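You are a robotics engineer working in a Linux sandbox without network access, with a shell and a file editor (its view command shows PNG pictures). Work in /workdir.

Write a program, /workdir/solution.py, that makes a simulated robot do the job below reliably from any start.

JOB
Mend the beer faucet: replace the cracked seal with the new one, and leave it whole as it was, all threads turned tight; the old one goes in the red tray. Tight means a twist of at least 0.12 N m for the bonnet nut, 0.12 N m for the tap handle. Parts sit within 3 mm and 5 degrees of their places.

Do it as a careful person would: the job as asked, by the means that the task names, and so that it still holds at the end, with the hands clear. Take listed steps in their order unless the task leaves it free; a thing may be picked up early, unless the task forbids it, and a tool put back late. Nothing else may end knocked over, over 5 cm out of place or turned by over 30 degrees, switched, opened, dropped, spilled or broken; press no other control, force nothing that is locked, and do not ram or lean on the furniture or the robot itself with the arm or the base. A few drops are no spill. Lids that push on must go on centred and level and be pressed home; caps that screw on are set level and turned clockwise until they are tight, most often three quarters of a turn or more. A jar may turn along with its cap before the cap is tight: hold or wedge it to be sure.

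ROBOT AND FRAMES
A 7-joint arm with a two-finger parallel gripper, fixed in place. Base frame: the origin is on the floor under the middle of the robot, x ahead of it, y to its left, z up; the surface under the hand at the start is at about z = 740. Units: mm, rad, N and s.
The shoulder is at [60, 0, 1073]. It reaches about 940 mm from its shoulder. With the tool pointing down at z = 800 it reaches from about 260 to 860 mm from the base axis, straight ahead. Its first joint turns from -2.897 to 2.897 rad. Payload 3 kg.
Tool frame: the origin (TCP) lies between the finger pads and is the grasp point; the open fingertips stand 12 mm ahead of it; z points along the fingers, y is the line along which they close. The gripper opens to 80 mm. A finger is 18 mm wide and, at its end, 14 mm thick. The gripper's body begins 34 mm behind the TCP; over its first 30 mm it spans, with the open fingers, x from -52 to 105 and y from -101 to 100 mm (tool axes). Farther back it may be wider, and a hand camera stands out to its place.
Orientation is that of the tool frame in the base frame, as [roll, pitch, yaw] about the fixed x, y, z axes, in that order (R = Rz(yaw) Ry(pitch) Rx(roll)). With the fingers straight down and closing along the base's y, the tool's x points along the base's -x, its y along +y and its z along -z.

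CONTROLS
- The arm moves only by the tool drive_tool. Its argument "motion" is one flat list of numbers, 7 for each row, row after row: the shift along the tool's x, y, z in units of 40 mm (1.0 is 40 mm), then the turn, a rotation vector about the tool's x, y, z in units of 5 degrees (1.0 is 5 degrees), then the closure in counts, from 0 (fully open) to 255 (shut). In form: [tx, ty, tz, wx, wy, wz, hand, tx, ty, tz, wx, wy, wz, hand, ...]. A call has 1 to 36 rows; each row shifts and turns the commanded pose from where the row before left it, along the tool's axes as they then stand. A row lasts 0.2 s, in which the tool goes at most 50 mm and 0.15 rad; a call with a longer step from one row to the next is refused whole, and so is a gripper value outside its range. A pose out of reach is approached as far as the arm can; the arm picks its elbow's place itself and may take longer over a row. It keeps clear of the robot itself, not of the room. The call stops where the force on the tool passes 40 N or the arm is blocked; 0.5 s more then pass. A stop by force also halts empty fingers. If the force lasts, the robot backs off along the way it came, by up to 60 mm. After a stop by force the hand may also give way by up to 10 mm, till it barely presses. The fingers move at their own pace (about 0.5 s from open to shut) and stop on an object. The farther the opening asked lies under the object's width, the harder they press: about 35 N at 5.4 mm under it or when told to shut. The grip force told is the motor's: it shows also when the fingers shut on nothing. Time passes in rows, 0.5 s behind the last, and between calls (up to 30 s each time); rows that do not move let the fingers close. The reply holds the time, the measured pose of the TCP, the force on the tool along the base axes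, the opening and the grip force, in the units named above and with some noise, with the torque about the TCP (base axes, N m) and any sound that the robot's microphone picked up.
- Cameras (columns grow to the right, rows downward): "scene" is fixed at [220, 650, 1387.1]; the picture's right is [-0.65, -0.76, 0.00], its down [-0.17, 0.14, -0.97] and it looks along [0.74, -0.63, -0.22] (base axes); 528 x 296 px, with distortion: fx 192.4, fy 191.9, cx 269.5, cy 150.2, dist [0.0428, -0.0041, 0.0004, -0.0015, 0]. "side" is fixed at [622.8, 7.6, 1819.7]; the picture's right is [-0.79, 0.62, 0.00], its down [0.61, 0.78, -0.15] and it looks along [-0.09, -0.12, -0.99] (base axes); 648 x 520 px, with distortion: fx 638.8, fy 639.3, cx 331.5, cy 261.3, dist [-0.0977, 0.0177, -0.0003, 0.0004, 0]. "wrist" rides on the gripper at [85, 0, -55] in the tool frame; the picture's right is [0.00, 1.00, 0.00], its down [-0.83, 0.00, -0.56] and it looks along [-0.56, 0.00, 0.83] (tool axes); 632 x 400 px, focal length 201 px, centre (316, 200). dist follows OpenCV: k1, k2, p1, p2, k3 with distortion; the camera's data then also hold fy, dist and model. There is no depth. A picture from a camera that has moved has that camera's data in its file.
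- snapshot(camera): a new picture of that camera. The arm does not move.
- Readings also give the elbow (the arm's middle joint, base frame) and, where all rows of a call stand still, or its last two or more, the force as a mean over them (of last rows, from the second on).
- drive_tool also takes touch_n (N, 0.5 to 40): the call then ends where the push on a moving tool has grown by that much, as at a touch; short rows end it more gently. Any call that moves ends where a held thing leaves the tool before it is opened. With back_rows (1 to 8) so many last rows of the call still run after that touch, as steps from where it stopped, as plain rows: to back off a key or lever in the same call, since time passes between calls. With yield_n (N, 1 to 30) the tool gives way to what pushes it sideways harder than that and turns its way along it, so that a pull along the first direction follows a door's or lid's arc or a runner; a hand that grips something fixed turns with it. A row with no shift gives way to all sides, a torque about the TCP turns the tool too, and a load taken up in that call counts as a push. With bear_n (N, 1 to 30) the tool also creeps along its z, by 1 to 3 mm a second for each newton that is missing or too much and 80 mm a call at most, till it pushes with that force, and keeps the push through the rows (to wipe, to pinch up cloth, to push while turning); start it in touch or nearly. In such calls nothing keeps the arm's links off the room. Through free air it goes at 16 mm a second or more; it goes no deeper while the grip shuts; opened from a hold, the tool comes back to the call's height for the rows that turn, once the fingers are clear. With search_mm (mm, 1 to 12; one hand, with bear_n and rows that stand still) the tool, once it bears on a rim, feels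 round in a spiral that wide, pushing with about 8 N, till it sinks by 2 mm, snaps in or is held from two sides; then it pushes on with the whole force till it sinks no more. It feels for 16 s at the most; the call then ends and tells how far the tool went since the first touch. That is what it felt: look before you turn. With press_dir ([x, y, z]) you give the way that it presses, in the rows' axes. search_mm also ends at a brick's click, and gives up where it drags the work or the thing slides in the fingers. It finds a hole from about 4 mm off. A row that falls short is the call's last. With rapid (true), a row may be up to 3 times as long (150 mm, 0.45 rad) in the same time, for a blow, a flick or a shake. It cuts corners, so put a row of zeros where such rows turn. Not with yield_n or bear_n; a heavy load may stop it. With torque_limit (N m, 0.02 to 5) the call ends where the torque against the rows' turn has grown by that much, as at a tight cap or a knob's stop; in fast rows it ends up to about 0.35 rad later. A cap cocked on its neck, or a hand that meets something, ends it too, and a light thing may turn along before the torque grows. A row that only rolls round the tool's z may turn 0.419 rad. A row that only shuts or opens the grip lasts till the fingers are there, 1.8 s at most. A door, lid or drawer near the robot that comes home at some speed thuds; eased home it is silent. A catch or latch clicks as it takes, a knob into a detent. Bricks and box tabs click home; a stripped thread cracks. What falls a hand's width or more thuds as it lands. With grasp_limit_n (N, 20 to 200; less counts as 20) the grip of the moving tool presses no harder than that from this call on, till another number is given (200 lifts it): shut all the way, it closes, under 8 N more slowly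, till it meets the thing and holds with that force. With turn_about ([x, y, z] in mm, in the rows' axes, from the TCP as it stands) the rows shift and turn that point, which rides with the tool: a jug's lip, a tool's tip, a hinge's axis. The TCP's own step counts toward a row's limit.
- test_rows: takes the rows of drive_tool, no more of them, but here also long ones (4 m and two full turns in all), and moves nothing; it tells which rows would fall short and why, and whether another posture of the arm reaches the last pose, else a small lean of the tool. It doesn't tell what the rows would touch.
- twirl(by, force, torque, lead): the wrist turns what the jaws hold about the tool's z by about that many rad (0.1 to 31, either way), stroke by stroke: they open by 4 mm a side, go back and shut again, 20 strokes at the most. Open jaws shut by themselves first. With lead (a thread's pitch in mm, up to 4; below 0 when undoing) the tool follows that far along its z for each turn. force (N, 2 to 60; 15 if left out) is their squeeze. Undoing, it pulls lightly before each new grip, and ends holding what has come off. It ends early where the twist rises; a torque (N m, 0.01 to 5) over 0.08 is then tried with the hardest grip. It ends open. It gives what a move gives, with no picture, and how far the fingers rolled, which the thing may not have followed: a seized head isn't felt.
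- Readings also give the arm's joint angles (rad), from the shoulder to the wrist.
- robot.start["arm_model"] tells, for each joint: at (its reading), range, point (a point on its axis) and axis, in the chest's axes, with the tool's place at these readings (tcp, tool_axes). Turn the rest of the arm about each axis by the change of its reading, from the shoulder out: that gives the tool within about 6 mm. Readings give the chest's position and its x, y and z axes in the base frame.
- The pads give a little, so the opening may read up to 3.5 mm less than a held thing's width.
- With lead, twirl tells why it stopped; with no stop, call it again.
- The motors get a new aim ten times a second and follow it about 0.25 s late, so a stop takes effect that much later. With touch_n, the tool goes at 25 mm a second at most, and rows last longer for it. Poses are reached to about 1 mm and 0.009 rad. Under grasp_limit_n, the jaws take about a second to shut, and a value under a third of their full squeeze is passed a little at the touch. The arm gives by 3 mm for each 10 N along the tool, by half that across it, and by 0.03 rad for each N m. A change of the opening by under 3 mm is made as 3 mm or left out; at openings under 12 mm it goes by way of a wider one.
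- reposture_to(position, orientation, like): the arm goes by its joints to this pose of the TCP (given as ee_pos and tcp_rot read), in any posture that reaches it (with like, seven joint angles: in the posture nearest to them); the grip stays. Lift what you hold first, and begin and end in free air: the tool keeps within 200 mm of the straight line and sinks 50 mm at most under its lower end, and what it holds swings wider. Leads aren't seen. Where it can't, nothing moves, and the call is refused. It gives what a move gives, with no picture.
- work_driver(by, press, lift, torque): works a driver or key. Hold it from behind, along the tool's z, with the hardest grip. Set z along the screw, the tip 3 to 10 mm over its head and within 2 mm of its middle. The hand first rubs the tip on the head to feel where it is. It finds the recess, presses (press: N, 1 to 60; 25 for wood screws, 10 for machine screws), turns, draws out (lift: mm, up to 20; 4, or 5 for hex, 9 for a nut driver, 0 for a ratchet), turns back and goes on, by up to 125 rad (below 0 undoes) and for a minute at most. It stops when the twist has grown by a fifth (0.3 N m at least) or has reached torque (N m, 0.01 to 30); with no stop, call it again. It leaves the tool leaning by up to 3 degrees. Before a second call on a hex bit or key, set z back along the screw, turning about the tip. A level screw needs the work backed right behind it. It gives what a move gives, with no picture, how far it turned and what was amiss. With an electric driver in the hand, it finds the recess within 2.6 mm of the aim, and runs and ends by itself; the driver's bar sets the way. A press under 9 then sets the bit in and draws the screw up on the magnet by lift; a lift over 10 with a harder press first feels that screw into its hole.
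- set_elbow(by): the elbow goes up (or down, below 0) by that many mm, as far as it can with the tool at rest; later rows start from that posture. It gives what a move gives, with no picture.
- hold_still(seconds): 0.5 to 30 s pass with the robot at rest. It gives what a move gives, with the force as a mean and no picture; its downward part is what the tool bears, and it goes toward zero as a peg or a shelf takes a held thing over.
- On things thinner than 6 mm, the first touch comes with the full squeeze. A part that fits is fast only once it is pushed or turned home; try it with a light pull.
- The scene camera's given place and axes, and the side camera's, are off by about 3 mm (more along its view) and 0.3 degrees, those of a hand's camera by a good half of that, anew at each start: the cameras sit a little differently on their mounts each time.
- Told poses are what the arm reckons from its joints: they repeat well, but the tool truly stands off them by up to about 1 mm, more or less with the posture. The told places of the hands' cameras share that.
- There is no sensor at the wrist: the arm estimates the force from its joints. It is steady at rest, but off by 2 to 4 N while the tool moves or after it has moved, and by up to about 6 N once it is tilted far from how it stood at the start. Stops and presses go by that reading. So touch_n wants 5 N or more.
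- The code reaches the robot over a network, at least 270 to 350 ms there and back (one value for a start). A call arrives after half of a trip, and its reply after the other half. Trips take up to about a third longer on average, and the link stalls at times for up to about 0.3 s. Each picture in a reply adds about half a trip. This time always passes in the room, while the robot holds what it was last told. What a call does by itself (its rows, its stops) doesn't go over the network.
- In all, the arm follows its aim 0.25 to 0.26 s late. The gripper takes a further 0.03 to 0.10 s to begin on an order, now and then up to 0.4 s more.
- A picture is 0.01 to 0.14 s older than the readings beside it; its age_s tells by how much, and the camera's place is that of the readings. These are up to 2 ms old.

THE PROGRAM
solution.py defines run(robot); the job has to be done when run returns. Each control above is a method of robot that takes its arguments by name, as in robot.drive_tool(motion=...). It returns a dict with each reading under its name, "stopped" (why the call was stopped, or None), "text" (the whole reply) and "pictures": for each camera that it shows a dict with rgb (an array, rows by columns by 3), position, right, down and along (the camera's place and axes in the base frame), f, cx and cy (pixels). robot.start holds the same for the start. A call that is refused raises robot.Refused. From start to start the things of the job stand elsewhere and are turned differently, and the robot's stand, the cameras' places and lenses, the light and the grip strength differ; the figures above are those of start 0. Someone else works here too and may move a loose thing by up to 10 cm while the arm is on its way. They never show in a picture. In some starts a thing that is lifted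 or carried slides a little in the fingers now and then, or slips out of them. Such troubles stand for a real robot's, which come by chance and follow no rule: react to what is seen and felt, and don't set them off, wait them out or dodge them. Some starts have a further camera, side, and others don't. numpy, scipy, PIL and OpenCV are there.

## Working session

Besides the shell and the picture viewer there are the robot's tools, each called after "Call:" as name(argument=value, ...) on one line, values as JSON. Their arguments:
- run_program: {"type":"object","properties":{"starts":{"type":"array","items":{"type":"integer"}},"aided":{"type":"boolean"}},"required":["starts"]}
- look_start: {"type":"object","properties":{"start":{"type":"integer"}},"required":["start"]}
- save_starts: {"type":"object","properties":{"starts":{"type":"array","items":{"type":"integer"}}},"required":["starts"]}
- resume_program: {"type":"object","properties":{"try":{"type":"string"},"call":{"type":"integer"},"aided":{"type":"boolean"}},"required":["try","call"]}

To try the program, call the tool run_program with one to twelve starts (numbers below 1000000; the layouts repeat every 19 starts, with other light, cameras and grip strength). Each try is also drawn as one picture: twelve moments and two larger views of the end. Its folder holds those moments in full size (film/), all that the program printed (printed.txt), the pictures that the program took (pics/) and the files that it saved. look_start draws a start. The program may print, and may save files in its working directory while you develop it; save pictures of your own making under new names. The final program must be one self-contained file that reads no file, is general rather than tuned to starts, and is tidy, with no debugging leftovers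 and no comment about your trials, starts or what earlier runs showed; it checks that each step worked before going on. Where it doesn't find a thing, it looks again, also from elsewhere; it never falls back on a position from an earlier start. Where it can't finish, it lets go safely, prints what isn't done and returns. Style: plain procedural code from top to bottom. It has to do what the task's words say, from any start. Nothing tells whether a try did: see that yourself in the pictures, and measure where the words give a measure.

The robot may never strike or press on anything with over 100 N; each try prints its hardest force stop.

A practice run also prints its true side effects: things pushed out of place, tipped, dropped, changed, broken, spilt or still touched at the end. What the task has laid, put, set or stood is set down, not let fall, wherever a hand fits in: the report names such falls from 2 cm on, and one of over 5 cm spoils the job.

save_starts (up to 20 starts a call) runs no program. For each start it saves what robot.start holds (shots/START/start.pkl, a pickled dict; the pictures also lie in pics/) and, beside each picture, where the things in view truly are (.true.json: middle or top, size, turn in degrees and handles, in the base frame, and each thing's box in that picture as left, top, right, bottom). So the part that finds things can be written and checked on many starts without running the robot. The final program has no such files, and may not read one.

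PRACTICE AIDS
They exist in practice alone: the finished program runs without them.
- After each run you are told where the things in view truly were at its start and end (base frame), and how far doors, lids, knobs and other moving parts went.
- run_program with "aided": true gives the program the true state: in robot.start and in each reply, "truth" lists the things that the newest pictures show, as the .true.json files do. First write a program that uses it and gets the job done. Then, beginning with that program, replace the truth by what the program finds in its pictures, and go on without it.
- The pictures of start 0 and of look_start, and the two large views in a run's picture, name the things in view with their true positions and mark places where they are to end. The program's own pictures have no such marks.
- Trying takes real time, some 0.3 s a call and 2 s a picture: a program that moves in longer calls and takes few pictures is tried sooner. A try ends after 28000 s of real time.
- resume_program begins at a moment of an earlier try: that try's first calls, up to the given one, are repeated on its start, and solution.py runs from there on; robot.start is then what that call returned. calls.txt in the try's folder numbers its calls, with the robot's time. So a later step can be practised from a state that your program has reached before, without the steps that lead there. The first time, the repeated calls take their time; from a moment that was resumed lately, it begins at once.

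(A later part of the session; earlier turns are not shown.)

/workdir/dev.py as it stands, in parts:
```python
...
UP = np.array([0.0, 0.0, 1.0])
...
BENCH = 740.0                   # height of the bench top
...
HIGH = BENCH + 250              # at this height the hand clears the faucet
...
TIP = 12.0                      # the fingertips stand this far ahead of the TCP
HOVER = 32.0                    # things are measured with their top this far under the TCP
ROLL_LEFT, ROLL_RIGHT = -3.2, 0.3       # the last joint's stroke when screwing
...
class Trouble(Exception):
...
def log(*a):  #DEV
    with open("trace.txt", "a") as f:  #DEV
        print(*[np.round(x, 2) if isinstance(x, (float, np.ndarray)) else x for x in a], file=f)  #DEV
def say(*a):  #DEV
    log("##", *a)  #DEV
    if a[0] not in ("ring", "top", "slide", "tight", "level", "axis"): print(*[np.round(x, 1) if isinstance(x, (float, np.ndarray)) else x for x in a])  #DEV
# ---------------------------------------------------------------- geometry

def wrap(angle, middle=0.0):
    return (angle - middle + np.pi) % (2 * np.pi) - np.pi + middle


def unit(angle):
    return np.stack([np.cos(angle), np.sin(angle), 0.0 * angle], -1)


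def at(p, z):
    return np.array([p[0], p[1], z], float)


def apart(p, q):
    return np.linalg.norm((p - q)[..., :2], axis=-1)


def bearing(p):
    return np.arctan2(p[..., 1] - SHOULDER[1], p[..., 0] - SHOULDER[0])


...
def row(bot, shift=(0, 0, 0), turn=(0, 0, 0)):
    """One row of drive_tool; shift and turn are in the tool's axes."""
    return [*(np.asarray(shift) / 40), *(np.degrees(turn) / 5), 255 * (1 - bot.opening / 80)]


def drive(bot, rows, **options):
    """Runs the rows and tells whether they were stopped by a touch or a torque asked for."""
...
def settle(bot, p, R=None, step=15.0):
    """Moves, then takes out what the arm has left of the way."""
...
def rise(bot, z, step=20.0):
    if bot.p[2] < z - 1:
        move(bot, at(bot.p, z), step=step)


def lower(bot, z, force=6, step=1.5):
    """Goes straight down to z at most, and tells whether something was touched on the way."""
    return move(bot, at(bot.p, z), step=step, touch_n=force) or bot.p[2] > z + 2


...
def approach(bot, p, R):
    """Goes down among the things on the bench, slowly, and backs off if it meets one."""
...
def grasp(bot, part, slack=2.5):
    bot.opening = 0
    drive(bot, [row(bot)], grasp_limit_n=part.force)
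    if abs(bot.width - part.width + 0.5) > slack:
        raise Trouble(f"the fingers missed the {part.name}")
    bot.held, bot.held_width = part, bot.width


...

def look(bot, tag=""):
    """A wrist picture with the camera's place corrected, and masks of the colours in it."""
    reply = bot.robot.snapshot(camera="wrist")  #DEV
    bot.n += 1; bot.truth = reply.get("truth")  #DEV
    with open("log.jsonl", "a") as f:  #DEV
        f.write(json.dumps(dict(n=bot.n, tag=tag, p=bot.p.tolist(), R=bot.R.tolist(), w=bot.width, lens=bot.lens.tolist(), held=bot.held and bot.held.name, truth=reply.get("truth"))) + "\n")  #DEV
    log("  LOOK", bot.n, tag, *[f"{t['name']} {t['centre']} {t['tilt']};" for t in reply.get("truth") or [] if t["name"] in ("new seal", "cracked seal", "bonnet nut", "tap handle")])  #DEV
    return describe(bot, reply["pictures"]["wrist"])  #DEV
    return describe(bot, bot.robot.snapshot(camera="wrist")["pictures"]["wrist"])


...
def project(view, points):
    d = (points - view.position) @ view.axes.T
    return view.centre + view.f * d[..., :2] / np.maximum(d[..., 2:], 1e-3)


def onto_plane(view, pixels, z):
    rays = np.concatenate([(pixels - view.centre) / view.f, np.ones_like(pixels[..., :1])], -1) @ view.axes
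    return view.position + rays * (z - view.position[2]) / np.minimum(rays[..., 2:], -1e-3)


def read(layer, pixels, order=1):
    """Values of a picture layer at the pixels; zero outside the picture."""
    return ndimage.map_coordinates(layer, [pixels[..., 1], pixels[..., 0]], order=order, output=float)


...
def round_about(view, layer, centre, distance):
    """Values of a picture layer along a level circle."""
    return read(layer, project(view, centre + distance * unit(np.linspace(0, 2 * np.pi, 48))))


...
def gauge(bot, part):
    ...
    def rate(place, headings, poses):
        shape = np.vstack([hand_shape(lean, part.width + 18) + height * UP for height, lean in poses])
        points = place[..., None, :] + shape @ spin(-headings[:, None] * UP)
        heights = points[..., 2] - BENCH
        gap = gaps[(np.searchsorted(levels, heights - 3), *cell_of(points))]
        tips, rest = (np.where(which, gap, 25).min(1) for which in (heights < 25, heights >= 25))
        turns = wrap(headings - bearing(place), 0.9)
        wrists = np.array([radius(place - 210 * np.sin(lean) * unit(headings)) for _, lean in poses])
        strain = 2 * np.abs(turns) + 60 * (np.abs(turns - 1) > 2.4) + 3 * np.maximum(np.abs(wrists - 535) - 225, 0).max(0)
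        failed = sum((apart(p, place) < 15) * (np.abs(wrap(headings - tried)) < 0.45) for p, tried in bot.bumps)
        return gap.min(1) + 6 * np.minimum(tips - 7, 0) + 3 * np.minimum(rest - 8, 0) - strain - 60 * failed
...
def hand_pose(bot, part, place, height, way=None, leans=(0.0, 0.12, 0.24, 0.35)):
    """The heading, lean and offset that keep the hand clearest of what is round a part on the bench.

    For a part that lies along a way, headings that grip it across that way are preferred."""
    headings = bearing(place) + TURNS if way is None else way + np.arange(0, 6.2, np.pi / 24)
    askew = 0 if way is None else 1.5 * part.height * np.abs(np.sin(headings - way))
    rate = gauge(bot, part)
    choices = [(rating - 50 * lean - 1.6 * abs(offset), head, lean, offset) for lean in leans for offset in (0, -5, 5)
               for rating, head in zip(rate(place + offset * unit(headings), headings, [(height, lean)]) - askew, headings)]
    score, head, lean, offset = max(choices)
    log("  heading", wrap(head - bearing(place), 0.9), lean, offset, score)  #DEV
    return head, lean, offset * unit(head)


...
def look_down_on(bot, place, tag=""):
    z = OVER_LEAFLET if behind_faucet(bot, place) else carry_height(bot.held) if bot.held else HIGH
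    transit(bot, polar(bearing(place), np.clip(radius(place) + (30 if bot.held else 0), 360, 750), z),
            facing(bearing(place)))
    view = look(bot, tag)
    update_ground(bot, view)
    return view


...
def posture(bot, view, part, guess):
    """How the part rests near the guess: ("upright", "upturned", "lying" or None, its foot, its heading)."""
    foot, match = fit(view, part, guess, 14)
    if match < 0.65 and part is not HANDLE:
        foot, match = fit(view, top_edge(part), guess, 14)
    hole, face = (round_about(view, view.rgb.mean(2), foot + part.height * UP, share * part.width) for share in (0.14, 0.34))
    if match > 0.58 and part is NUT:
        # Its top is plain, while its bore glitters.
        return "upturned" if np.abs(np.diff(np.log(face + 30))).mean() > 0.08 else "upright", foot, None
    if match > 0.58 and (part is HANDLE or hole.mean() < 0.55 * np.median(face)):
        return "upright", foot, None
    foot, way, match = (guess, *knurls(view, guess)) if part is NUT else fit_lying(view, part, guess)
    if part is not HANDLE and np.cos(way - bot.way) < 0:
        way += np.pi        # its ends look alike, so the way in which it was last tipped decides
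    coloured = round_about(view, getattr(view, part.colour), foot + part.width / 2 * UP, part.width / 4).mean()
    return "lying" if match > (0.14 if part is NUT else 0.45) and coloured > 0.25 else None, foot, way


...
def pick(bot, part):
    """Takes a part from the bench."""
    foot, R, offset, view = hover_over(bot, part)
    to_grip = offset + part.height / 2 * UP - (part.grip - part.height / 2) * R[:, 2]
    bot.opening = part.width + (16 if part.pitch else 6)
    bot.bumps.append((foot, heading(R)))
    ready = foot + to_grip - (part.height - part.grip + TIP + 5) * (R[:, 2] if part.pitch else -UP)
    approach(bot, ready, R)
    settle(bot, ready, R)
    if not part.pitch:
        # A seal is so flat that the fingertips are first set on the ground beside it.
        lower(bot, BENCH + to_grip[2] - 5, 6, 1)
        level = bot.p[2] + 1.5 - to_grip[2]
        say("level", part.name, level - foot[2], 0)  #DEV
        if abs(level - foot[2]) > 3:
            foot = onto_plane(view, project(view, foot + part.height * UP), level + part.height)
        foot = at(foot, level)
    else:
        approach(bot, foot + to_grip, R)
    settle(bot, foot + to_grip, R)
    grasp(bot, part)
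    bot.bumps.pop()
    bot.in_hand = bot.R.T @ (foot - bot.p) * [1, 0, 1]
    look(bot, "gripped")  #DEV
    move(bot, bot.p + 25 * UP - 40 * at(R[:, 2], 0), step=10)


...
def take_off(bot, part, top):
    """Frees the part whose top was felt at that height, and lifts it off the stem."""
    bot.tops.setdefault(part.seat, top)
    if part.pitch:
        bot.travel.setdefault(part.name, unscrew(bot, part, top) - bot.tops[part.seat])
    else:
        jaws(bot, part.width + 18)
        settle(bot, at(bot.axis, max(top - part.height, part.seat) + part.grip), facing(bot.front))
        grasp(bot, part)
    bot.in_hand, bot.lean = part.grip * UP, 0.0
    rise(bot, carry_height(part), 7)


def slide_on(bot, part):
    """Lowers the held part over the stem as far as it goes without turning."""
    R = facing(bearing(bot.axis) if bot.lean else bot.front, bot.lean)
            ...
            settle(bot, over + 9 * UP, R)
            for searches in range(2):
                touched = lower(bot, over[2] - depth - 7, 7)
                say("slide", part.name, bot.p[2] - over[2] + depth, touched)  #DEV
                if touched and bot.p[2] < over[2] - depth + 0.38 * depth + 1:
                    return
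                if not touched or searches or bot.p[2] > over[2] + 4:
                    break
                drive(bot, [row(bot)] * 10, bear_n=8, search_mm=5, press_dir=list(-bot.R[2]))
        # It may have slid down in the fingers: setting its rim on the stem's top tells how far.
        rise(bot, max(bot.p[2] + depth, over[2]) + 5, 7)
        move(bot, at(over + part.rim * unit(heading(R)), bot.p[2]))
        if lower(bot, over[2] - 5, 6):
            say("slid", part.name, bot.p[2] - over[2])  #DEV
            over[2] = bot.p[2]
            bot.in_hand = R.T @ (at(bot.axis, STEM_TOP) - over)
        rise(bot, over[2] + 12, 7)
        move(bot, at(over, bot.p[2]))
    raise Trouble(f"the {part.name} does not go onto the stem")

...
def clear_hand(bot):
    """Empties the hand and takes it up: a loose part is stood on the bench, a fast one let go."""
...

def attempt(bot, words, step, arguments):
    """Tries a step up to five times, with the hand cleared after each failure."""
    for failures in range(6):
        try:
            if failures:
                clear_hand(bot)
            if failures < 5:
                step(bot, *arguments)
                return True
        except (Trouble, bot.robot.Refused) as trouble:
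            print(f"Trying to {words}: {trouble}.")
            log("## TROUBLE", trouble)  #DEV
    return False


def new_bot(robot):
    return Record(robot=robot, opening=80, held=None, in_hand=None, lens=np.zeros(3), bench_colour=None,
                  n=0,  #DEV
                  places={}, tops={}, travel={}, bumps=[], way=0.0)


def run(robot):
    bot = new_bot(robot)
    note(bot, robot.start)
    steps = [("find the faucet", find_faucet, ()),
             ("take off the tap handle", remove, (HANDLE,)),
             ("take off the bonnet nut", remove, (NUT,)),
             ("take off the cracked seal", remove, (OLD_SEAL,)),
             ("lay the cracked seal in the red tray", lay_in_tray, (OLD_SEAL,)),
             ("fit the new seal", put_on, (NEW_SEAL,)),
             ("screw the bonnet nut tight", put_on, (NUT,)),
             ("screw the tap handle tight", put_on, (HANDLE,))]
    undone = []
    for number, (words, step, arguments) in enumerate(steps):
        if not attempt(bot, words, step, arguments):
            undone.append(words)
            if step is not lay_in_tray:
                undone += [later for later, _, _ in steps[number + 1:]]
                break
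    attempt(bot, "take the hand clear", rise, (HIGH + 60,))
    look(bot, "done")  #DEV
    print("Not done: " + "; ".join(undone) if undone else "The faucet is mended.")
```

```bash
cd /workdir && python3 - <<'E'
s=open('dev.py').read()
old=s[s.index("    if not part.pitch:\n        # A seal is so flat"):s.index("    settle(bot, foot + to_grip, R)\n    grasp(bot, part)")]
new='''    if part.pitch:
        approach(bot, foot + to_grip, R)
    else:
        # A seal is so flat that the fingertips are first set on the ground beside it.
        reach = TIP * np.cos(bot.lean) + FINGER / 2 * np.sin(bot.lean)
        lower(bot, BENCH + reach - 4, 6, 1)
        level = bot.p[2] - reach
        say("level", part.name, level - foot[2], 0)  #DEV
        if abs(level - foot[2]) > 3:
            foot = onto_plane(view, project(view, foot + part.height * UP), level + part.height)
        foot, to_grip = at(foot, level), at(to_grip, reach + 1.5)
'''
s=s.replace(old,new)
s=s.replace('''HOVER = 32.0 ''','''FINGER = 18.0                   # and are this wide
HOVER = 32.0 ''')
s=s.replace('''                drive(bot, [row(bot)] * 10, bear_n=8, search_mm=5, press_dir=list(-bot.R[2]))
''','''                drive(bot, [row(bot)] * 10, bear_n=8, search_mm=5, press_dir=list(-bot.R[2]))
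                if apart(bot.p, over) > 5.5:
                    break       # it has sunk beside the stem
''')
open('dev.py','w').write(s)
E
diff dev.py dev_v4.py; cp dev.py solution.py; cp dev.py dev_v5.py
```

```text
22d21
< FINGER = 18.0                   # and are this wide
821,823c820
<     if part.pitch:
<         approach(bot, foot + to_grip, R)
<     else:
---
>     if not part.pitch:
825,827c822,823
<         reach = TIP * np.cos(bot.lean) + FINGER / 2 * np.sin(bot.lean)
<         lower(bot, BENCH + reach - 4, 6, 1)
<         level = bot.p[2] - reach
---
>         lower(bot, BENCH + to_grip[2] - 5, 6, 1)
>         level = bot.p[2] + 1.5 - to_grip[2]
831c827,829
<         foot, to_grip = at(foot, level), at(to_grip, reach + 1.5)
---
>         foot = at(foot, level)
>     else:
>         approach(bot, foot + to_grip, R)
1063,1064d1060
<                 if apart(bot.p, over) > 5.5:
<                     break       # it has sunk beside the stem
```

Call:
run_program(starts=[238,300,301,302,303,304,305,306,307,308,309,310], aided=true)

```text
start 238: the program ran to its end; ended at 882 s after 506 calls; force stops 0; side effects: none; picture: runs/043_start238/film.png
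truly, at the start (base frame, mm): new seal middle [-9.0, 809.0, 750.0], turned -24.0 degrees; bonnet nut middle [173.0, 682.0, 857.0], turned -45.0 degrees; tap handle middle [173.0, 682.0, 923.0], turned -45.0 degrees; faucet scrap top [304.0, 495.0, 744.0], turned -45.0 degrees
truly, at the end (base frame, mm): new seal middle [174.0, 685.0, 859.0], turned -39.0 degrees; bonnet nut middle [173.0, 685.0, 858.0], turned 171.0 degrees; tap handle middle [173.0, 685.0, 924.0], turned -176.0 degrees; cracked seal middle [306.0, 501.0, 748.0], turned 2.0 degrees; faucet scrap top [304.0, 495.0, 744.0], turned -45.0 degrees; beer faucet middle [191.0, 667.0, 819.0], turned -45.0 degrees; faucet leaflet middle [281.0, 839.0, 873.0], turned -44.0 degrees; red tray middle [304.0, 495.0, 752.0], turned -45.0 degrees; bar mat middle [-30.0, 797.0, 743.0], turned -61.0 degrees; table football ball middle [459.0, 560.0, 761.0], turned -119.0 degrees; odds dish middle [459.0, 560.0, 749.0], turned -29.0 degrees
no match at hover bonnet nut
STOP 790.1 stopped in row 10: it sank and bears again, or is held from two sides; the commanded pose is now the measured one
The faucet is mended.

start 300: the program ran to its end; ended at 862 s after 514 calls; force stops 0; side effects: none; picture: runs/043_start300/film.png
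truly, at the start (base frame, mm): new seal middle [368.0, 252.0, 744.0], turned 159.0 degrees; bonnet nut middle [555.0, 360.0, 857.0], turned -90.0 degrees; tap handle middle [555.0, 360.0, 923.0], turned -90.0 degrees; faucet scrap top [515.0, 135.0, 744.0], turned -90.0 degrees
truly, at the end (base frame, mm): new seal middle [557.0, 361.0, 859.0], turned 119.0 degrees; bonnet nut middle [557.0, 361.0, 858.0], turned 72.0 degrees; tap handle middle [557.0, 361.0, 924.0], turned 137.0 degrees; cracked seal middle [520.0, 138.0, 748.0], turned -52.0 degrees; faucet scrap top [515.0, 135.0, 744.0], turned -90.0 degrees; beer faucet middle [557.0, 336.0, 819.0], turned -91.0 degrees; faucet leaflet middle [755.0, 388.0, 873.0], turned -88.0 degrees; bar mat middle [525.0, 560.0, 743.0], turned -90.0 degrees; red tray middle [515.0, 135.0, 752.0], turned -90.0 degrees; table football ball middle [629.0, 26.0, 761.0], turned 177.0 degrees
slid tap handle 22.6
The faucet is mended.

start 301: the program ran to its end; ended at 879 s after 524 calls; force stops 0; side effects: none; picture: runs/043_start301/film.png
truly, at the start (base frame, mm): new seal middle [522.0, 660.0, 750.0], turned 102.0 degrees; bonnet nut middle [605.0, 410.0, 857.0], turned -90.0 degrees; tap handle middle [605.0, 410.0, 923.0], turned -90.0 degrees; faucet scrap top [565.0, 185.0, 744.0], turned -90.0 degrees
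truly, at the end (base frame, mm): new seal middle [607.0, 413.0, 859.0], turned 86.0 degrees; bonnet nut middle [607.0, 413.0, 858.0], turned 140.0 degrees; tap handle middle [607.0, 413.0, 924.0], turned 128.0 degrees; cracked seal middle [571.0, 189.0, 748.0], turned -53.0 degrees; faucet scrap top [565.0, 185.0, 744.0], turned -90.0 degrees; beer faucet middle [607.0, 388.0, 819.0], turned -90.0 degrees; faucet leaflet middle [793.0, 451.0, 873.0], turned -90.0 degrees; red tray middle [565.0, 185.0, 752.0], turned -90.0 degrees; bar mat middle [504.0, 645.0, 743.0], turned -84.0 degrees; table football ball middle [723.0, 160.0, 761.0], turned -162.0 degrees; odds dish middle [723.0, 160.0, 749.0], turned -72.0 degrees
The faucet is mended.

start 302: the program ran to its end; ended at 873 s after 499 calls; force stops 0; side effects: none; picture: runs/043_start302/film.png
truly, at the start (base frame, mm): new seal middle [38.0, 649.0, 750.0], turned 151.0 degrees; bonnet nut middle [279.0, 647.0, 857.0], turned -45.0 degrees; tap handle middle [279.0, 647.0, 923.0], turned -45.0 degrees; faucet scrap top [410.0, 460.0, 744.0], turned -45.0 degrees
truly, at the end (base frame, mm): new seal middle [281.0, 650.0, 859.0], turned 104.0 degrees; bonnet nut middle [281.0, 650.0, 858.0], turned -174.0 degrees; tap handle middle [281.0, 650.0, 924.0], turned 180.0 degrees; cracked seal middle [412.0, 464.0, 748.0], turned -15.0 degrees; faucet scrap top [410.0, 460.0, 744.0], turned -45.0 degrees; beer faucet middle [298.0, 632.0, 819.0], turned -46.0 degrees; faucet leaflet middle [404.0, 802.0, 873.0], turned -44.0 degrees; red tray middle [410.0, 460.0, 752.0], turned -45.0 degrees; bar mat middle [45.0, 747.0, 743.0], turned -42.0 degrees; table football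 ball middle [564.0, 539.0, 761.0], turned -154.0 degrees; odds dish middle [564.0, 539.0, 749.0], turned -64.0 degrees
The faucet is mended.

start 303: the program ran to its end; ended at 867 s after 536 calls; force stops 0; side effects: none; picture: runs/043_start303/film.png
truly, at the start (base frame, mm): new seal middle [408.0, 621.0, 750.0], turned -99.0 degrees; bonnet nut middle [505.0, 360.0, 857.0], turned -90.0 degrees; tap handle middle [505.0, 360.0, 923.0], turned -90.0 degrees; faucet scrap top [465.0, 135.0, 744.0], turned -90.0 degrees; red tray middle [465.0, 135.0, 752.0], turned -90.0 degrees; table football ball middle [570.0, 70.0, 761.0], turned 176.0 degrees
truly, at the end (base frame, mm): new seal middle [508.0, 363.0, 859.0], turned -162.0 degrees; bonnet nut middle [508.0, 363.0, 858.0], turned 92.0 degrees; tap handle middle [508.0, 363.0, 924.0], turned 160.0 degrees; cracked seal middle [469.0, 137.0, 748.0], turned -47.0 degrees; faucet scrap top [465.0, 135.0, 744.0], turned -90.0 degrees; beer faucet middle [507.0, 338.0, 819.0], turned -90.0 degrees; faucet leaflet middle [692.0, 373.0, 873.0], turned -90.0 degrees; bar mat middle [463.0, 578.0, 743.0], turned -80.0 degrees; red tray middle [465.0, 135.0, 752.0], turned -90.0 degrees; table football ball middle [570.0, 70.0, 761.0], turned 176.0 degrees; odds dish middle [570.0, 70.0, 749.0], turned -94.0 degrees
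slid tap handle 11.6
STOP 775.8 stopped in row 10: it sank and bears again, or is held from two sides; the commanded pose is now the measured one
The faucet is mended.

start 304: the program ran to its end; ended at 879 s after 520 calls; force stops 0; side effects: none; picture: runs/043_start304/film.png
truly, at the start (base frame, mm): new seal middle [702.0, 25.0, 750.0], turned 121.0 degrees; bonnet nut middle [647.0, -138.0, 857.0], turned -135.0 degrees; tap handle middle [647.0, -138.0, 923.0], turned -135.0 degrees; faucet scrap top [460.0, -269.0, 744.0], turned -135.0 degrees
truly, at the end (base frame, mm): new seal middle [649.0, -139.0, 859.0], turned 59.0 degrees; bonnet nut middle [649.0, -138.0, 858.0], turned 70.0 degrees; tap handle middle [649.0, -138.0, 924.0], turned 114.0 degrees; cracked seal middle [466.0, -275.0, 748.0], turned -88.0 degrees; faucet scrap top [460.0, -269.0, 744.0], turned -135.0 degrees; beer faucet middle [631.0, -156.0, 819.0], turned -136.0 degrees; faucet leaflet middle [810.0, -251.0, 873.0], turned -134.0 degrees; red tray middle [460.0, -269.0, 752.0], turned -135.0 degrees; table football ball middle [536.0, -371.0, 761.0], turned 125.0 degrees; bar mat middle [774.0, 69.0, 743.0], turned -140.0 degrees; odds dish middle [536.0, -371.0, 749.0], turned -145.0 degrees
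The faucet is mended.

start 305: the program ran to its end; ended at 862 s after 504 calls; force stops 0; side effects: none; picture: runs/043_start305/film.png
truly, at the start (base frame, mm): new seal middle [129.0, 460.0, 744.0], turned 71.0 degrees; bonnet nut middle [209.0, 576.0, 857.0], turned -45.0 degrees; tap handle middle [209.0, 576.0, 923.0], turned -45.0 degrees; faucet scrap top [339.0, 389.0, 744.0], turned -45.0 degrees
truly, at the end (base frame, mm): new seal middle [208.0, 577.0, 859.0], turned 33.0 degrees; bonnet nut middle [208.0, 577.0, 858.0], turned 175.0 degrees; tap handle middle [208.0, 577.0, 924.0], turned -167.0 degrees; cracked seal middle [334.0, 394.0, 748.0], turned 12.0 degrees; faucet scrap top [339.0, 389.0, 744.0], turned -45.0 degrees; beer faucet middle [225.0, 559.0, 819.0], turned -45.0 degrees; faucet leaflet middle [363.0, 731.0, 873.0], turned -45.0 degrees; bar mat middle [46.0, 697.0, 743.0], turned -45.0 degrees; table football ball middle [417.0, 453.0, 761.0], turned -134.0 degrees; red tray middle [339.0, 389.0, 752.0], turned -45.0 degrees; odds dish middle [417.0, 453.0, 749.0], turned -44.0 degrees
The faucet is mended.

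start 306: the program ran to its end; ended at 879 s after 540 calls; force stops 0; side effects: none; picture: runs/043_start306/film.png
truly, at the start (base frame, mm): new seal middle [164.0, 462.0, 744.0], turned -121.0 degrees; bonnet nut middle [244.0, 612.0, 857.0], turned -45.0 degrees; tap handle middle [244.0, 612.0, 923.0], turned -45.0 degrees; faucet scrap top [375.0, 424.0, 744.0], turned -45.0 degrees
truly, at the end (base frame, mm): new seal middle [246.0, 614.0, 859.0], turned -75.0 degrees; bonnet nut middle [245.0, 614.0, 858.0], turned -178.0 degrees; tap handle middle [245.0, 614.0, 924.0], turned -165.0 degrees; cracked seal middle [376.0, 430.0, 748.0], turned -14.0 degrees; faucet scrap top [375.0, 424.0, 744.0], turned -45.0 degrees; beer faucet middle [262.0, 596.0, 819.0], turned -46.0 degrees; faucet leaflet middle [364.0, 762.0, 873.0], turned -43.0 degrees; bar mat middle [81.0, 732.0, 743.0], turned -45.0 degrees; red tray middle [375.0, 424.0, 752.0], turned -45.0 degrees; table football ball middle [477.0, 373.0, 761.0], turned -142.0 degrees
no match at hover new seal
STOP 495.3 stopped in row 10: it sank and bears again, or is held from two sides; the commanded pose is now the measured one
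The faucet is mended.

start 307: the program ran to its end; ended at 872 s after 512 calls; force stops 0; side effects: none; picture: runs/043_start307/film.png
truly, at the start (base frame, mm): new seal middle [47.0, 604.0, 744.0], turned -143.0 degrees; bonnet nut middle [173.0, 612.0, 857.0], turned -45.0 degrees; tap handle middle [173.0, 612.0, 923.0], turned -45.0 degrees; faucet scrap top [304.0, 424.0, 744.0], turned -45.0 degrees; beer faucet middle [191.0, 594.0, 819.0], turned -45.0 degrees
truly, at the end (base frame, mm): new seal middle [172.0, 612.0, 859.0], turned 106.0 degrees; bonnet nut middle [172.0, 612.0, 858.0], turned 123.0 degrees; tap handle middle [172.0, 612.0, 924.0], turned -172.0 degrees; cracked seal middle [306.0, 429.0, 748.0], turned -1.0 degrees; faucet scrap top [304.0, 424.0, 744.0], turned -45.0 degrees; beer faucet middle [190.0, 594.0, 819.0], turned -44.0 degrees; faucet leaflet middle [301.0, 790.0, 873.0], turned -45.0 degrees; bar mat middle [10.0, 732.0, 743.0], turned -45.0 degrees; red tray middle [304.0, 424.0, 752.0], turned -45.0 degrees; table football ball middle [466.0, 447.0, 761.0], turned -133.0 degrees
STOP 572.7 stopped in row 10: it sank and bears again, or is held from two sides; the commanded pose is now the measured one
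The faucet is mended.

start 308: the program ran to its end; ended at 847 s after 504 calls; force stops 0; side effects: none; picture: runs/043_start308/film.png
truly, at the start (base frame, mm): new seal middle [163.0, 579.0, 744.0], turned 172.0 degrees; bonnet nut middle [279.0, 647.0, 857.0], turned -45.0 degrees; tap handle middle [279.0, 647.0, 923.0], turned -45.0 degrees; faucet scrap top [410.0, 460.0, 744.0], turned -45.0 degrees
truly, at the end (base frame, mm): new seal middle [280.0, 648.0, 859.0], turned 136.0 degrees; bonnet nut middle [279.0, 648.0, 858.0], turned 172.0 degrees; tap handle middle [279.0, 648.0, 924.0], turned -175.0 degrees; cracked seal middle [413.0, 467.0, 748.0], turned -3.0 degrees; faucet scrap top [410.0, 460.0, 744.0], turned -45.0 degrees; beer faucet middle [297.0, 630.0, 819.0], turned -45.0 degrees; faucet leaflet middle [420.0, 785.0, 873.0], turned -42.0 degrees; bar mat middle [117.0, 767.0, 743.0], turned -45.0 degrees; red tray middle [410.0, 460.0, 752.0], turned -45.0 degrees; table football ball middle [546.0, 440.0, 761.0], turned -116.0 degrees
The faucet is mended.

start 309: the program ran to its end; ended at 850 s after 506 calls; force stops 0; side effects: none; picture: runs/043_start309/film.png
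truly, at the start (base frame, mm): new seal middle [437.0, 536.0, 750.0], turned 169.0 degrees; bonnet nut middle [555.0, 310.0, 857.0], turned -90.0 degrees; tap handle middle [555.0, 310.0, 923.0], turned -90.0 degrees; faucet scrap top [515.0, 85.0, 744.0], turned -90.0 degrees; red tray middle [515.0, 85.0, 752.0], turned -90.0 degrees
truly, at the end (base frame, mm): new seal middle [556.0, 311.0, 859.0], turned 113.0 degrees; bonnet nut middle [556.0, 311.0, 858.0], turned 83.0 degrees; tap handle middle [556.0, 311.0, 924.0], turned 149.0 degrees; cracked seal middle [519.0, 87.0, 748.0], turned -61.0 degrees; faucet scrap top [515.0, 85.0, 744.0], turned -90.0 degrees; beer faucet middle [556.0, 286.0, 819.0], turned -90.0 degrees; faucet leaflet middle [762.0, 370.0, 873.0], turned -91.0 degrees; red tray middle [515.0, 85.0, 752.0], turned -90.0 degrees; bar mat middle [458.0, 517.0, 743.0], turned -79.0 degrees; table football ball middle [714.0, 74.0, 761.0], turned -154.0 degrees; odds dish middle [714.0, 74.0, 749.0], turned -64.0 degrees
The faucet is mended.

start 310: the program ran to its end; ended at 877 s after 533 calls; force stops 0; side effects: none; picture: runs/043_start310/film.png
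truly, at the start (base frame, mm): new seal middle [113.0, 636.0, 744.0], turned -68.0 degrees; bonnet nut middle [315.0, 682.0, 857.0], turned -45.0 degrees; tap handle middle [315.0, 682.0, 923.0], turned -45.0 degrees; faucet scrap top [445.0, 495.0, 744.0], turned -45.0 degrees
truly, at the end (base frame, mm): new seal middle [315.0, 684.0, 859.0], turned -107.0 degrees; bonnet nut middle [315.0, 684.0, 858.0], turned 158.0 degrees; tap handle middle [315.0, 684.0, 924.0], turned -169.0 degrees; cracked seal middle [452.0, 503.0, 748.0], turned -6.0 degrees; faucet scrap top [445.0, 495.0, 744.0], turned -45.0 degrees; beer faucet middle [332.0, 666.0, 819.0], turned -46.0 degrees; faucet leaflet middle [464.0, 835.0, 873.0], turned -45.0 degrees; bar mat middle [152.0, 803.0, 743.0], turned -45.0 degrees; red tray middle [445.0, 495.0, 752.0], turned -45.0 degrees; table football ball middle [586.0, 508.0, 761.0], turned -109.0 degrees; odds dish middle [586.0, 508.0, 749.0], turned -19.0 degrees
The faucet is mended.
```

```bash
cd /workdir; python3 summ.py 'runs/043_*'; python3 ev14.py 'runs/043*' | awk '{print}' | cut -c1-150
```

```text
238 r0.34 t1.2 t0.7 t0.4 L0.2 Ss0.3 t0.7 [no match at hover bonnet nut] Sn-0.3 T-0.0 t0.7 Sh5.3 srch srch Sh5.2 T0.3 t1.2 | stem 0.82 MOVED bonnet nut 69 @39hover tilt 0 SLID tap handle [-0.4 -1.3  5. ] tilt 1
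300 r0.13 t0.5 t0.3 t0.1 L0.3 Ss-0.8 t0.1 Sn1.8 T0.1 A1.8/3/0.1 t0.3 [slid tap handle 22.6] Sh0.5 T0.2 t0.8 | stem 0.71 SLID tap handle [ 1.3 -0.1 22.3] tilt 0
301 r0.37 t1.1 t0.8 t0.6 L0.4 Ss9.5 t0.6 Sn23.7 Sn-0.3 T0.1 A2.8/3/0.0 t0.6 Sh0.5 T0.2 t1.1 | stem 0.72
302 r0.21 t0.5 t0.0 t0.1 L0.3 Ss-0.6 t0.2 Sn0.1 T0.0 t0.2 Sh0.2 T0.2 t0.9 | stem 0.71
303 r0.16 t0.9 t0.5 t0.5 L0.5 Ss0.7 t0.4 Sn-0.1 T-0.2 A2.1/3/0.1 t0.4 [slid tap handle 11.6] Sh11.1 srch srch Sh-0.2 T0.2 t1.2 | stem 0.75 SLID tap handle [ 0.6 -1.1 11. ] tilt 3
304 r0.15 t0.9 t0.3 t0.2 L0.3 Ss-0.6 t0.4 Sn0.0 T0.1 t0.4 Sh0.1 T0.2 t0.9 | stem 0.93
305 r0.31 t0.8 t0.2 t0.1 L0.3 Ss0.2 t0.2 Sn0.1 T0.3 t0.1 Sh0.3 T0.4 t0.9 | stem 0.75
306 r0.37 t-0.2 t-0.7 t-1.0 [no match at hover new seal] L-0.7 Ss40.1 srch srch Ss-1.1 t-0.9 Sn-0.1 T-0.1 A1.7/3/0.1 t-1.0 Sh0.8 T0.3 t-0.4 | stem 0.71 MOVED new seal 95 @29hover tilt 0
307 r0.17 t1.0 t0.4 t0.5 L0.4 Ss0.1 t0.5 Sn23.8 srch srch Sn-0.1 T0.0 t0.5 Sh0.0 T0.4 t0.7 | stem 0.75
308 r0.35 t0.8 t0.2 t0.3 L0.1 Ss-0.2 t0.2 Sn-0.2 T0.0 t0.4 Sh0.2 T0.2 t0.7 | stem 0.75
309 r0.23 t0.7 t0.1 t0.3 L0.1 Ss-0.6 t0.2 Sn0.3 T0.0 t0.4 Sh0.3 T0.3 t1.0 | stem 0.79
310 r0.26 t0.5 t0.0 t0.2 L0.3 Ss-0.1 t-0.1 Sn-0.5 T-0.2 t0.0 Sh0.3 T0.2 t0.6 | stem 0.71
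043_start238 new se lean 0.35 turn   0.0 fit err [ 0.7 -0.3] in hand [3.4 0. ] [3.3 0.2] miss [-0.9 -1.1] [0.3]
043_start238 bonnet lean 0.00 turn  -0.2 fit err [ 0.1 -0.5] in hand [ 0.2 -0.2] [ 0.5 -0.8] miss [-0.4 -2.3] [-0.3]
043_start238 tap ha lean 0.01 turn  -0.6 fit err [ 0.3 -0.1] in hand [-0.8  0.4] [-0.5 -0.9] miss [ 0.2 -1.3] [5.3, 5.2]
043_start300 new se lean 0.01 turn   0.0 fit err [-0.6 -0.7] in hand [0. 0.] [ 0.8 -0.3] miss [-1.4 -0.8] [-0.8]
043_start300 bonnet lean 0.00 turn  -0.2 fit err [-0.6 -0.9] in hand [0.3 0.3] [0.1 0. ] miss [-1.2 -0.6] [1.8]
043_start300 tap ha lean 0.01 turn  -0.7 fit err [-0.8 -0.8] in hand [1.  0.5] [-0.2  0.7] miss [ 6.4 -0.6] [0.5]
043_start301 new se lean 0.24 turn  -0.0 fit err [ 1.2 -0.3] in hand [1.2 0. ] [ 2.  -0.7] miss [-2.7 -2. ] [9.5]
043_start301 bonnet lean 0.01 turn   0.1 fit err [ 0.1 -0.3] in hand [-0.2  0.2] [-0.2 -0.4] miss [-0.8 -2.7] [23.7, -0.3]
043_start301 tap ha lean 0.00 turn  -0.6 fit err [-0.2 -0.2] in hand [0.  0.2] [0.2 0.1] miss [-0.4  0.1] [0.5]
043_start302 new se lean 0.00 turn   0.0 fit err [ 0.5 -0.3] in hand [-0.5 -0.7] [-0.6  0.4] miss [-1.6 -1.1] [-0.6]
043_start302 bonnet lean 0.01 turn   0.0 fit err [-0.6 -0.7] in hand [0.4 0.6] [0.4 0.3] miss [-0.2 -0.5] [0.1]
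043_start302 tap ha lean 0.00 turn  -0.4 fit err [-0.2 -0.5] in hand [0.4 0.3] [0.4 0.1] miss [-0.8 -0.4] [0.2]
043_start303 new se lean 0.01 turn  -0.0 fit err [-0.3 -2.1] in hand [0.3 1.9] [0.2 0.4] miss [-0.9 -1.3] [0.7]
043_start303 bonnet lean 0.01 turn  -0.5 fit err [ 0.4 -0.6] in hand [-0.3  0.6] [-0.7  0.1] miss [-1.6 -1.6] [-0.1]
043_start303 tap ha lean 0.00 turn  -1.0 fit err [ 0.3 -0.2] in hand [-0.8  0.7] [-1.5 -0.4] miss [ 5.1 -2.3] [11.1, -0.2]
043_start304 new se lean 0.01 turn   0.2 fit err [0.  0.1] in hand [0.4 0.5] [-1.4 -0. ] miss [-2.3  0. ] [-0.6]
043_start304 bonnet lean 0.00 turn  -0.3 fit err [ 0.1 -0. ] in hand [0. 0.] [ 0.6 -0.2] miss [-0.3 -0.3] [0.0]
043_start304 tap ha lean 0.01 turn  -0.6 fit err [ 0.4 -0.3] in hand [0.1 0.2] [-0.1 -0.5] miss [-0.4 -1.5] [0.1]
043_start305 new se lean 0.01 turn   0.0 fit err [0.  0.5] in hand [-0.2 -0.4] [0.6 0.2] miss [0.5 0.2] [0.2]
043_start305 bonnet lean 0.01 turn   0.0 fit err [-0.6  0.4] in hand [ 0.4 -0.2] [0.3 0.5] miss [-0.1  0.8] [0.1]
043_start305 tap ha lean 0.01 turn   0.1 fit err [-1.3  0.1] in hand [ 1.4 -0.1] [ 0.7 -0.1] miss [-0.8 -0.3] [0.3]
043_start306 new se lean 0.00 turn  -1.2 fit err [-0.2 -0.1] in hand [-0.2  0.2] [-1.1 -0.1] miss [-1.3 -0.4] [40.1, -1.1]
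043_start306 bonnet lean 0.00 turn  -0.6 fit err [-0.1 -0.6] in hand [0.1 0.4] [0.1 0.3] miss [-1.4  0.3] [-0.1]
043_start306 tap ha lean 0.01 turn   0.0 fit err [-0.8 -0.2] in hand [0.9 0.2] [-0.1  0.8] miss [-1.   0.6] [0.8]
043_start307 new se lean 0.01 turn   1.1 fit err [0.7 0.4] in hand [-0.4 -0.2] [ 0.3 -0.1] miss [-0.2  0.8] [0.1]
043_start307 bonnet lean 0.00 turn   0.0 fit err [-0.7  1.4] in hand [ 0.4 -0.4] [ 0.9 -0.9] miss [-0.   0.1] [23.8, -0.1]
043_start307 tap ha lean 0.01 turn  -0.4 fit err [-0.7  0.2] in hand [ 0.9 -0.9] [ 0.4 -0.7] miss [-0.4  0.1] [0.0]
043_start308 new se lean 0.00 turn   0.0 fit err [ 0.2 -0.1] in hand [-0.2  0.3] [-0.4 -0.7] miss [-0.6 -1.4] [-0.2]
043_start308 bonnet lean 0.00 turn  -0.1 fit err [0.1 0.3] in hand [ 0.4 -0.1] [1.1 0.1] miss [ 0.1 -0.4] [-0.2]
043_start308 tap ha lean 0.01 turn  -0.0 fit err [-1.1 -0.1] in hand [ 1.2 -0.5] [0.8 0.2] miss [0.4 0.4] [0.2]
043_start309 new se lean 0.00 turn  -0.0 fit err [0.4 0.1] in hand [-0.5  0.3] [-0.3 -0.6] miss [-0.1 -1.8] [-0.6]
043_start309 bonnet lean 0.00 turn   0.0 fit err [-0.9  0.2] in hand [ 1.1 -0.4] [0.4 0.4] miss [-0.4 -0.7] [0.3]
043_start309 tap ha lean 0.00 turn  -0.6 fit err [-1.2  0.6] in hand [1.2 0.2] [ 1.5 -0.2] miss [ 0.9 -0.5] [0.3]
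043_start310 new se lean 0.00 turn   0.0 fit err [ 0.6 -0.9] in hand [-0.3 -0.1] [-0.1  0.6] miss [-1.1 -0. ] [-0.1]
043_start310 bonnet lean 0.01 turn   0.4 fit err [-0.  -0.1] in hand [-0.2  0.5] [ 0.5 -0.1] miss [-0.3 -0.8] [-0.5]
043_start310 tap ha lean 0.00 turn  -0.4 fit err [-0.6 -0.2] in hand [-0.9 -0.1] [-0.2 -0.4] miss [ 0.2 -0.8] [0.3]
```

View /workdir/runs/043_start300/film.png

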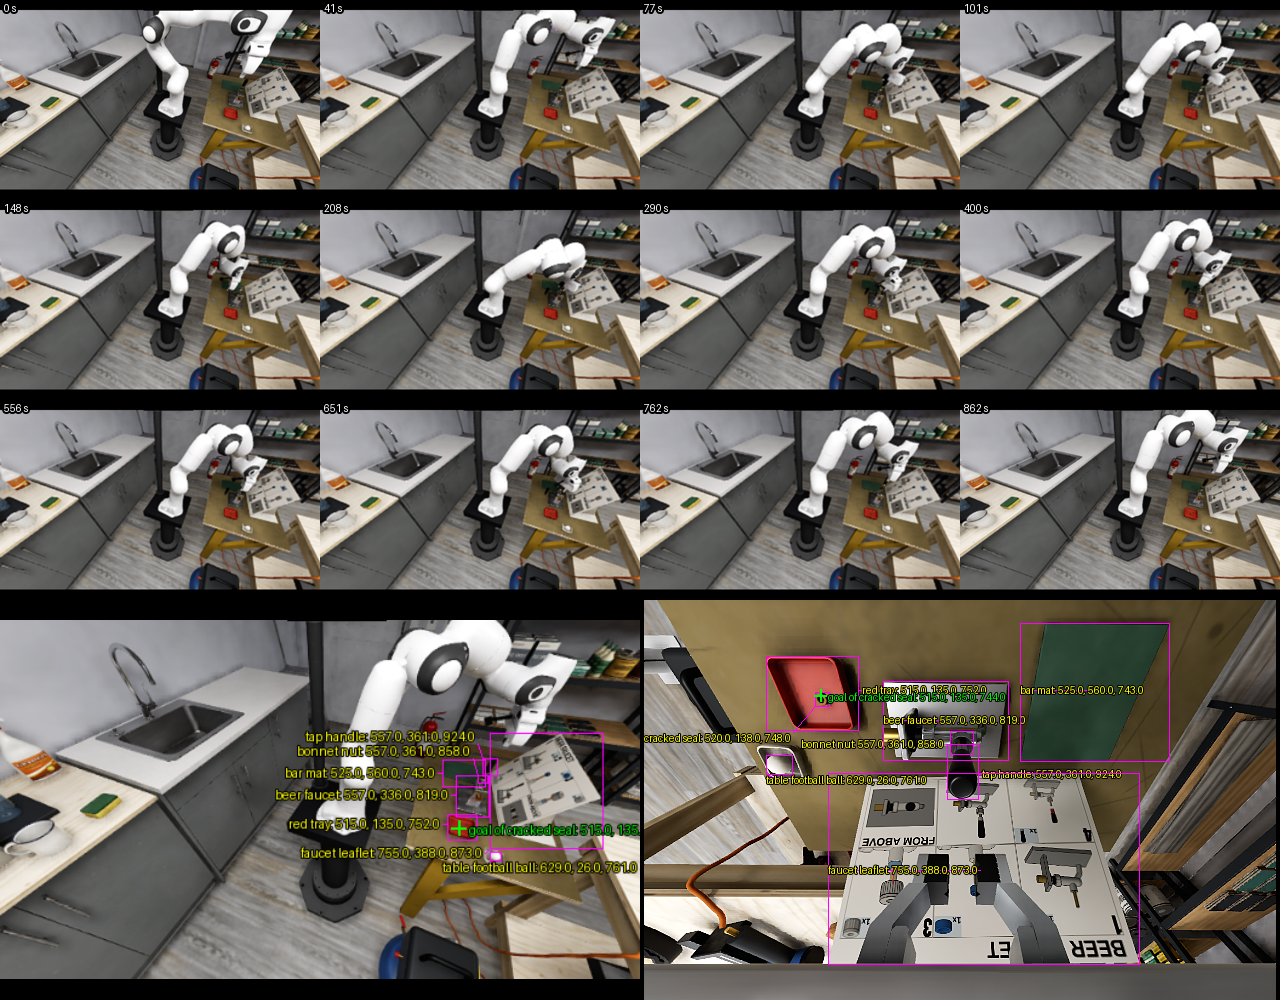

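```bash
cd /workdir && cat > build.py <<'E'
import re
s=open('dev.py').read()
s=''.join(l for l in s.splitlines(True) if not l.rstrip().endswith('#DEV'))
s=s.replace(', tag=""','').replace('look(bot, tag)','look(bot)')
s=re.sub(r'look\(bot, "[^"]*"\)','look(bot)',s)
s=re.sub(r'(look_down_on\(bot, [^"\n]*?), "[^"]*"\)',r'\1)',s)
s=s.replace('''# ---------------------------------------------------------------- geometry''','''# ---------------------------------------------------------------- geometry''')
open('solution.py','w').write(s)
for i,l in enumerate(s.split('\n'),1):
    if len(l)>120: print(i,len(l),l.strip()[:100])
print(len(s.split('\n')),'lines', [w for w in ('DEV','log(','say(','json','truth','tag') if re.search(r'(?<![\w.])'+re.escape(w),s)])
E
python3 build.py; python3 -m pyflakes solution.py 2>&1 | head; sed -n 1,75p solution.py
```

```text
38 128 # rim: radius of its underside's rim; area: range of its size in a picture (mm^2); tints: colour wei
661 122 strain = 2 * np.abs(turns) + 60 * (np.abs(turns - 1) > 2.4) + 3 * np.maximum(np.abs(wrists - 535) - 
685 124 for rating, head in zip(rate(place + offset * unit(headings), headings, [(height, lean)]) - askew, h
742 125 hole, face = (round_about(view, view.rgb.mean(2), foot + part.height * UP, share * part.width) for s
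1127 lines []
python3.13: No module named pyflakes
"""Replaces the cracked seal of a beer faucet, guided by the wrist camera and by touch.

Lengths are in mm, angles in rad, places in the robot's base frame. A part's "foot" is the
middle of its underside. A "heading" is the compass direction in which the wrist camera looks.
"""
from itertools import islice
from types import SimpleNamespace as Record

import cv2
import numpy as np
from scipy import ndimage
from scipy.spatial.transform import Rotation

UP = np.array([0.0, 0.0, 1.0])
SHOULDER = np.array([60.0, 0.0, 0.0])
BENCH = 740.0                   # height of the bench top
STEM_TOP = BENCH + 158
HIGH = BENCH + 250              # at this height the hand clears the faucet
OVER_LEAFLET = BENCH + 360      # and at this one, with a part in it, the leaflet behind the faucet
TIP = 12.0                      # the fingertips stand this far ahead of the TCP
FINGER = 18.0                   # and are this wide
HOVER = 32.0                    # things are measured with their top this far under the TCP
ROLL_LEFT, ROLL_RIGHT = -3.2, 0.3       # the last joint's stroke when screwing
TURNS = np.linspace(-1.3, 3.3, 47)      # headings that suit the wrist, counted from straight outward
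FORWARD, BACKWARD = 0.43, -0.77         # how far the hand can lean while it is near the bench

# The ground map: a label for each cell of a grid on the bench's plane.
OTHER, BARE, MATTED, TRAY = range(4)
LEVELS = np.array([0.0, 0.0, 6.0, 4.0])         # their heights over the bench
CELL = 4.0
CELLS = np.stack(np.meshgrid(np.arange(-700, 1150, CELL), np.arange(-1100, 1100, CELL), [BENCH],
                             indexing="ij"), -1)[:, :, 0]

# The faucet as blocks about its stem: (half width, from, to toward the spout, height).
FAUCET = [(60, -120, 70, 12), (16, -112, 54, 128), (28, -88, -60, 128), (8, -8, 8, 160)]

# seat: height of the foot on the faucet; grip: height of the TCP over the foot when held;
# rim: radius of its underside's rim; area: range of its size in a picture (mm^2); tints: colour weights that make it stand out;
# shapes: its outlines as (height, radius) profiles, with sign -1 for a hole.
HANDLE = Record(name="tap handle", width=26, height=82, seat=BENCH + 142, grip=56, rim=6.5, force=200,
                pitch=1.6, colour="black", area=(250, 2600), tints=[(-0.33, -0.33, -0.33)],
                shapes=[(1, [(14, 8.5), (66, 13), (79, 12), (82, 10)])])
NUT = Record(name="bonnet nut", width=27, height=21, seat=BENCH + 107, grip=20, rim=12, force=200,
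             pitch=1.5, colour="chrome", area=(150, 1200), tints=[(0.2, 0.3, 0.5), (0.5, -1, 0.5), (-0.5, -0.5, 1)],
             shapes=[(1, [(21, 13.5)]), (-1, [(21, 4.8)])])
OLD_SEAL = Record(name="cracked seal", width=18, height=8, seat=BENCH + 115, grip=13.5, rim=6.5, force=20,
                  pitch=0, colour="brown", area=(40, 500), tints=[(1, -1, 0), (-1, 1, 0)],
                  shapes=[(1, [(0, 9), (8, 9)])])
NEW_SEAL = Record(name="new seal", width=18, height=8, seat=BENCH + 115, grip=13.5, rim=6.5, force=20,
                  pitch=0, colour="blue", area=(60, 600), tints=[(-1, 0, 1)],
                  shapes=[(1, [(0, 9), (8, 9)])])
STEM = Record(name="stem", height=0, tints=[(0.5, 0.5, -1)], shapes=[(1, [(-16, 3.7), (-0.7, 3.8), (0, 3.3)])])

# Ways over the mast on the robot's stand, as (bearing, radius, height, heading, lean).
OVER_MAST = [
    [(2.4, 540, 1250, 2.0, 0), (3.0, 560, 1700, 3.0, 1.57), (3.0, 300, 1750, 3.0, 1.57), (1.0, 300, 1750, 1.0, 1.57)],
    [(2.4, 600, 1250, 2.0, 0), (2.8, 480, 1700, 2.8, 1.0), (2.8, 300, 1750, 2.8, 1.57), (1.0, 300, 1750, 1.0, 1.57)],
    [(2.4, 540, 1250, 2.0, 0), (3.0, 560, 1550, 3.0, 1.0), (3.0, 250, 1850, 3.0, 2.2), (1.0, 250, 1850, 1.0, 2.2)],
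]


class Trouble(Exception):
    """A step did not work out."""


# ---------------------------------------------------------------- geometry

def wrap(angle, middle=0.0):
    return (angle - middle + np.pi) % (2 * np.pi) - np.pi + middle


def unit(angle):
    return np.stack([np.cos(angle), np.sin(angle), 0.0 * angle], -1)
```

```bash
cd /workdir && python3 - <<'E'
s=open('dev.py').read()
def rep(a,b):
    global s
    assert s.count(a)==1,a
    s=s.replace(a,b)
rep('''# seat: height of the foot on the faucet; grip: height of the TCP over the foot when held;
# rim: radius of its underside's rim; area: range of its size in a picture (mm^2); tints: colour weights that make it stand out;
# shapes: its outlines as (height, radius) profiles, with sign -1 for a hole.
''','''# The parts. seat: height of the foot on the faucet; grip: height of the TCP over the foot when held;
# rim: radius of the underside's rim; force: limit of the squeeze (N); pitch: of its thread, if any;
# area: range of its size in a picture (mm^2); tints: colour weights that make it stand out;
# shapes: its outlines as (height, radius) profiles, with sign -1 for a hole.
''')
rep('''        strain = 2 * np.abs(turns) + 60 * (np.abs(turns - 1) > 2.4) + 3 * np.maximum(np.abs(wrists - 535) - 225, 0).max(0)
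''','''        stretch = np.maximum(np.abs(wrists - 535) - 225, 0).max(0)
        strain = 2 * np.abs(turns) + 60 * (np.abs(turns - 1) > 2.4) + 3 * stretch
''')
rep('''    choices = [(rating - 50 * lean - 1.6 * abs(offset), head, lean, offset) for lean in leans for offset in (0, -5, 5)
               for rating, head in zip(rate(place + offset * unit(headings), headings, [(height, lean)]) - askew, headings)]
    score, head, lean, offset = max(choices)
    log("  heading", wrap(head - bearing(place), 0.9), lean, offset, score)  #DEV
''','''    choices = []
    for lean in leans:
        for offset in (0, -5, 5):
            ratings = rate(place + offset * unit(headings), headings, [(height, lean)]) - askew
            choices.append((ratings.max() - 50 * lean - 1.6 * abs(offset), headings[ratings.argmax()], lean, offset))
    _, head, lean, offset = max(choices)
    log("  heading", wrap(head - bearing(place), 0.9), lean, offset, _)  #DEV
''')
rep('''    hole, face = (round_about(view, view.rgb.mean(2), foot + part.height * UP, share * part.width) for share in (0.14, 0.34))
''','''    hole, face = (round_about(view, view.rgb.mean(2), foot + part.height * UP, share * part.width)
                  for share in (0.14, 0.34))
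''')
rep('''def attempt(bot, words''','''def stand_back(bot):
    if bot.held:
        clear_hand(bot)
    rise(bot, HIGH + 60)


def attempt(bot, words''')
rep('''attempt(bot, "take the hand clear", rise, (HIGH + 60,))''','''attempt(bot, "take the hand clear", stand_back, ())''')
rep('''def new_bot(robot):
    return Record(robot=robot, opening=80, held=None, in_hand=None, lens=np.zeros(3), bench_colour=None,
                  n=0,  #DEV
                  places={}, tops={}, travel={}, bumps=[], way=0.0)
''','''def new_bot(robot):
    """What the program knows and has measured so far."""
    return Record(
        robot=robot,
        n=0,  #DEV
        opening=80,             # the opening asked of the fingers
        held=None,              # the part between them
        in_hand=None,           # its foot in the tool's axes, if it is loose
        lean=0.0,               # the hand's lean in which it is upright
        lens=np.zeros(3),       # the error of the wrist camera's told place, in the tool's axes
        bench_colour=None,
        places={},              # where each loose part was last seen or left
        tops={},                # the height of each part's top on the whole faucet, by its seat
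        travel={},              # how far each thread had to be undone
        bumps=[],               # places and headings at which the hand has failed
        way=0.0)                # the heading toward which a part was last tipped
''')
open('dev.py','w').write(s)
E
python3 build.py; python3 - <<'E'
import ast,builtins
t=ast.parse(open('/workdir/solution.py').read())
top={n.name for n in t.body if isinstance(n,(ast.FunctionDef,ast.ClassDef))}|{x.id for n in t.body if isinstance(n,ast.Assign) for g in n.targets for x in ast.walk(g) if isinstance(x,ast.Name)}
used={x.id for x in ast.walk(t) if isinstance(x,ast.Name) and isinstance(x.ctx,ast.Load)}
print('unused top',top-used)
for f in t.body:
    if isinstance(f,ast.FunctionDef):
        st={x.id for x in ast.walk(f) if isinstance(x,ast.Name) and isinstance(x.ctx,ast.Store)}|{a.arg for x in ast.walk(f) if isinstance(x,ast.arguments) for a in x.args+([x.kwarg] if x.kwarg else [])}|{x.name for x in ast.walk(f) if isinstance(x,(ast.FunctionDef,ast.ExceptHandler)) and x is not f and x.name}
        ld={x.id for x in ast.walk(f) if isinstance(x,ast.Name) and isinstance(x.ctx,ast.Load)}
        u=st-ld-{'_'}; m=ld-st-top-set(dir(builtins))-{'np','cv2','ndimage','Rotation','Record','islice'}
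        if u or m: print(f.name,'unused',u,'undefined',m)
E
cp dev.py dev_v6.py
```

```text
1151 lines []
unused top {'run'}
```

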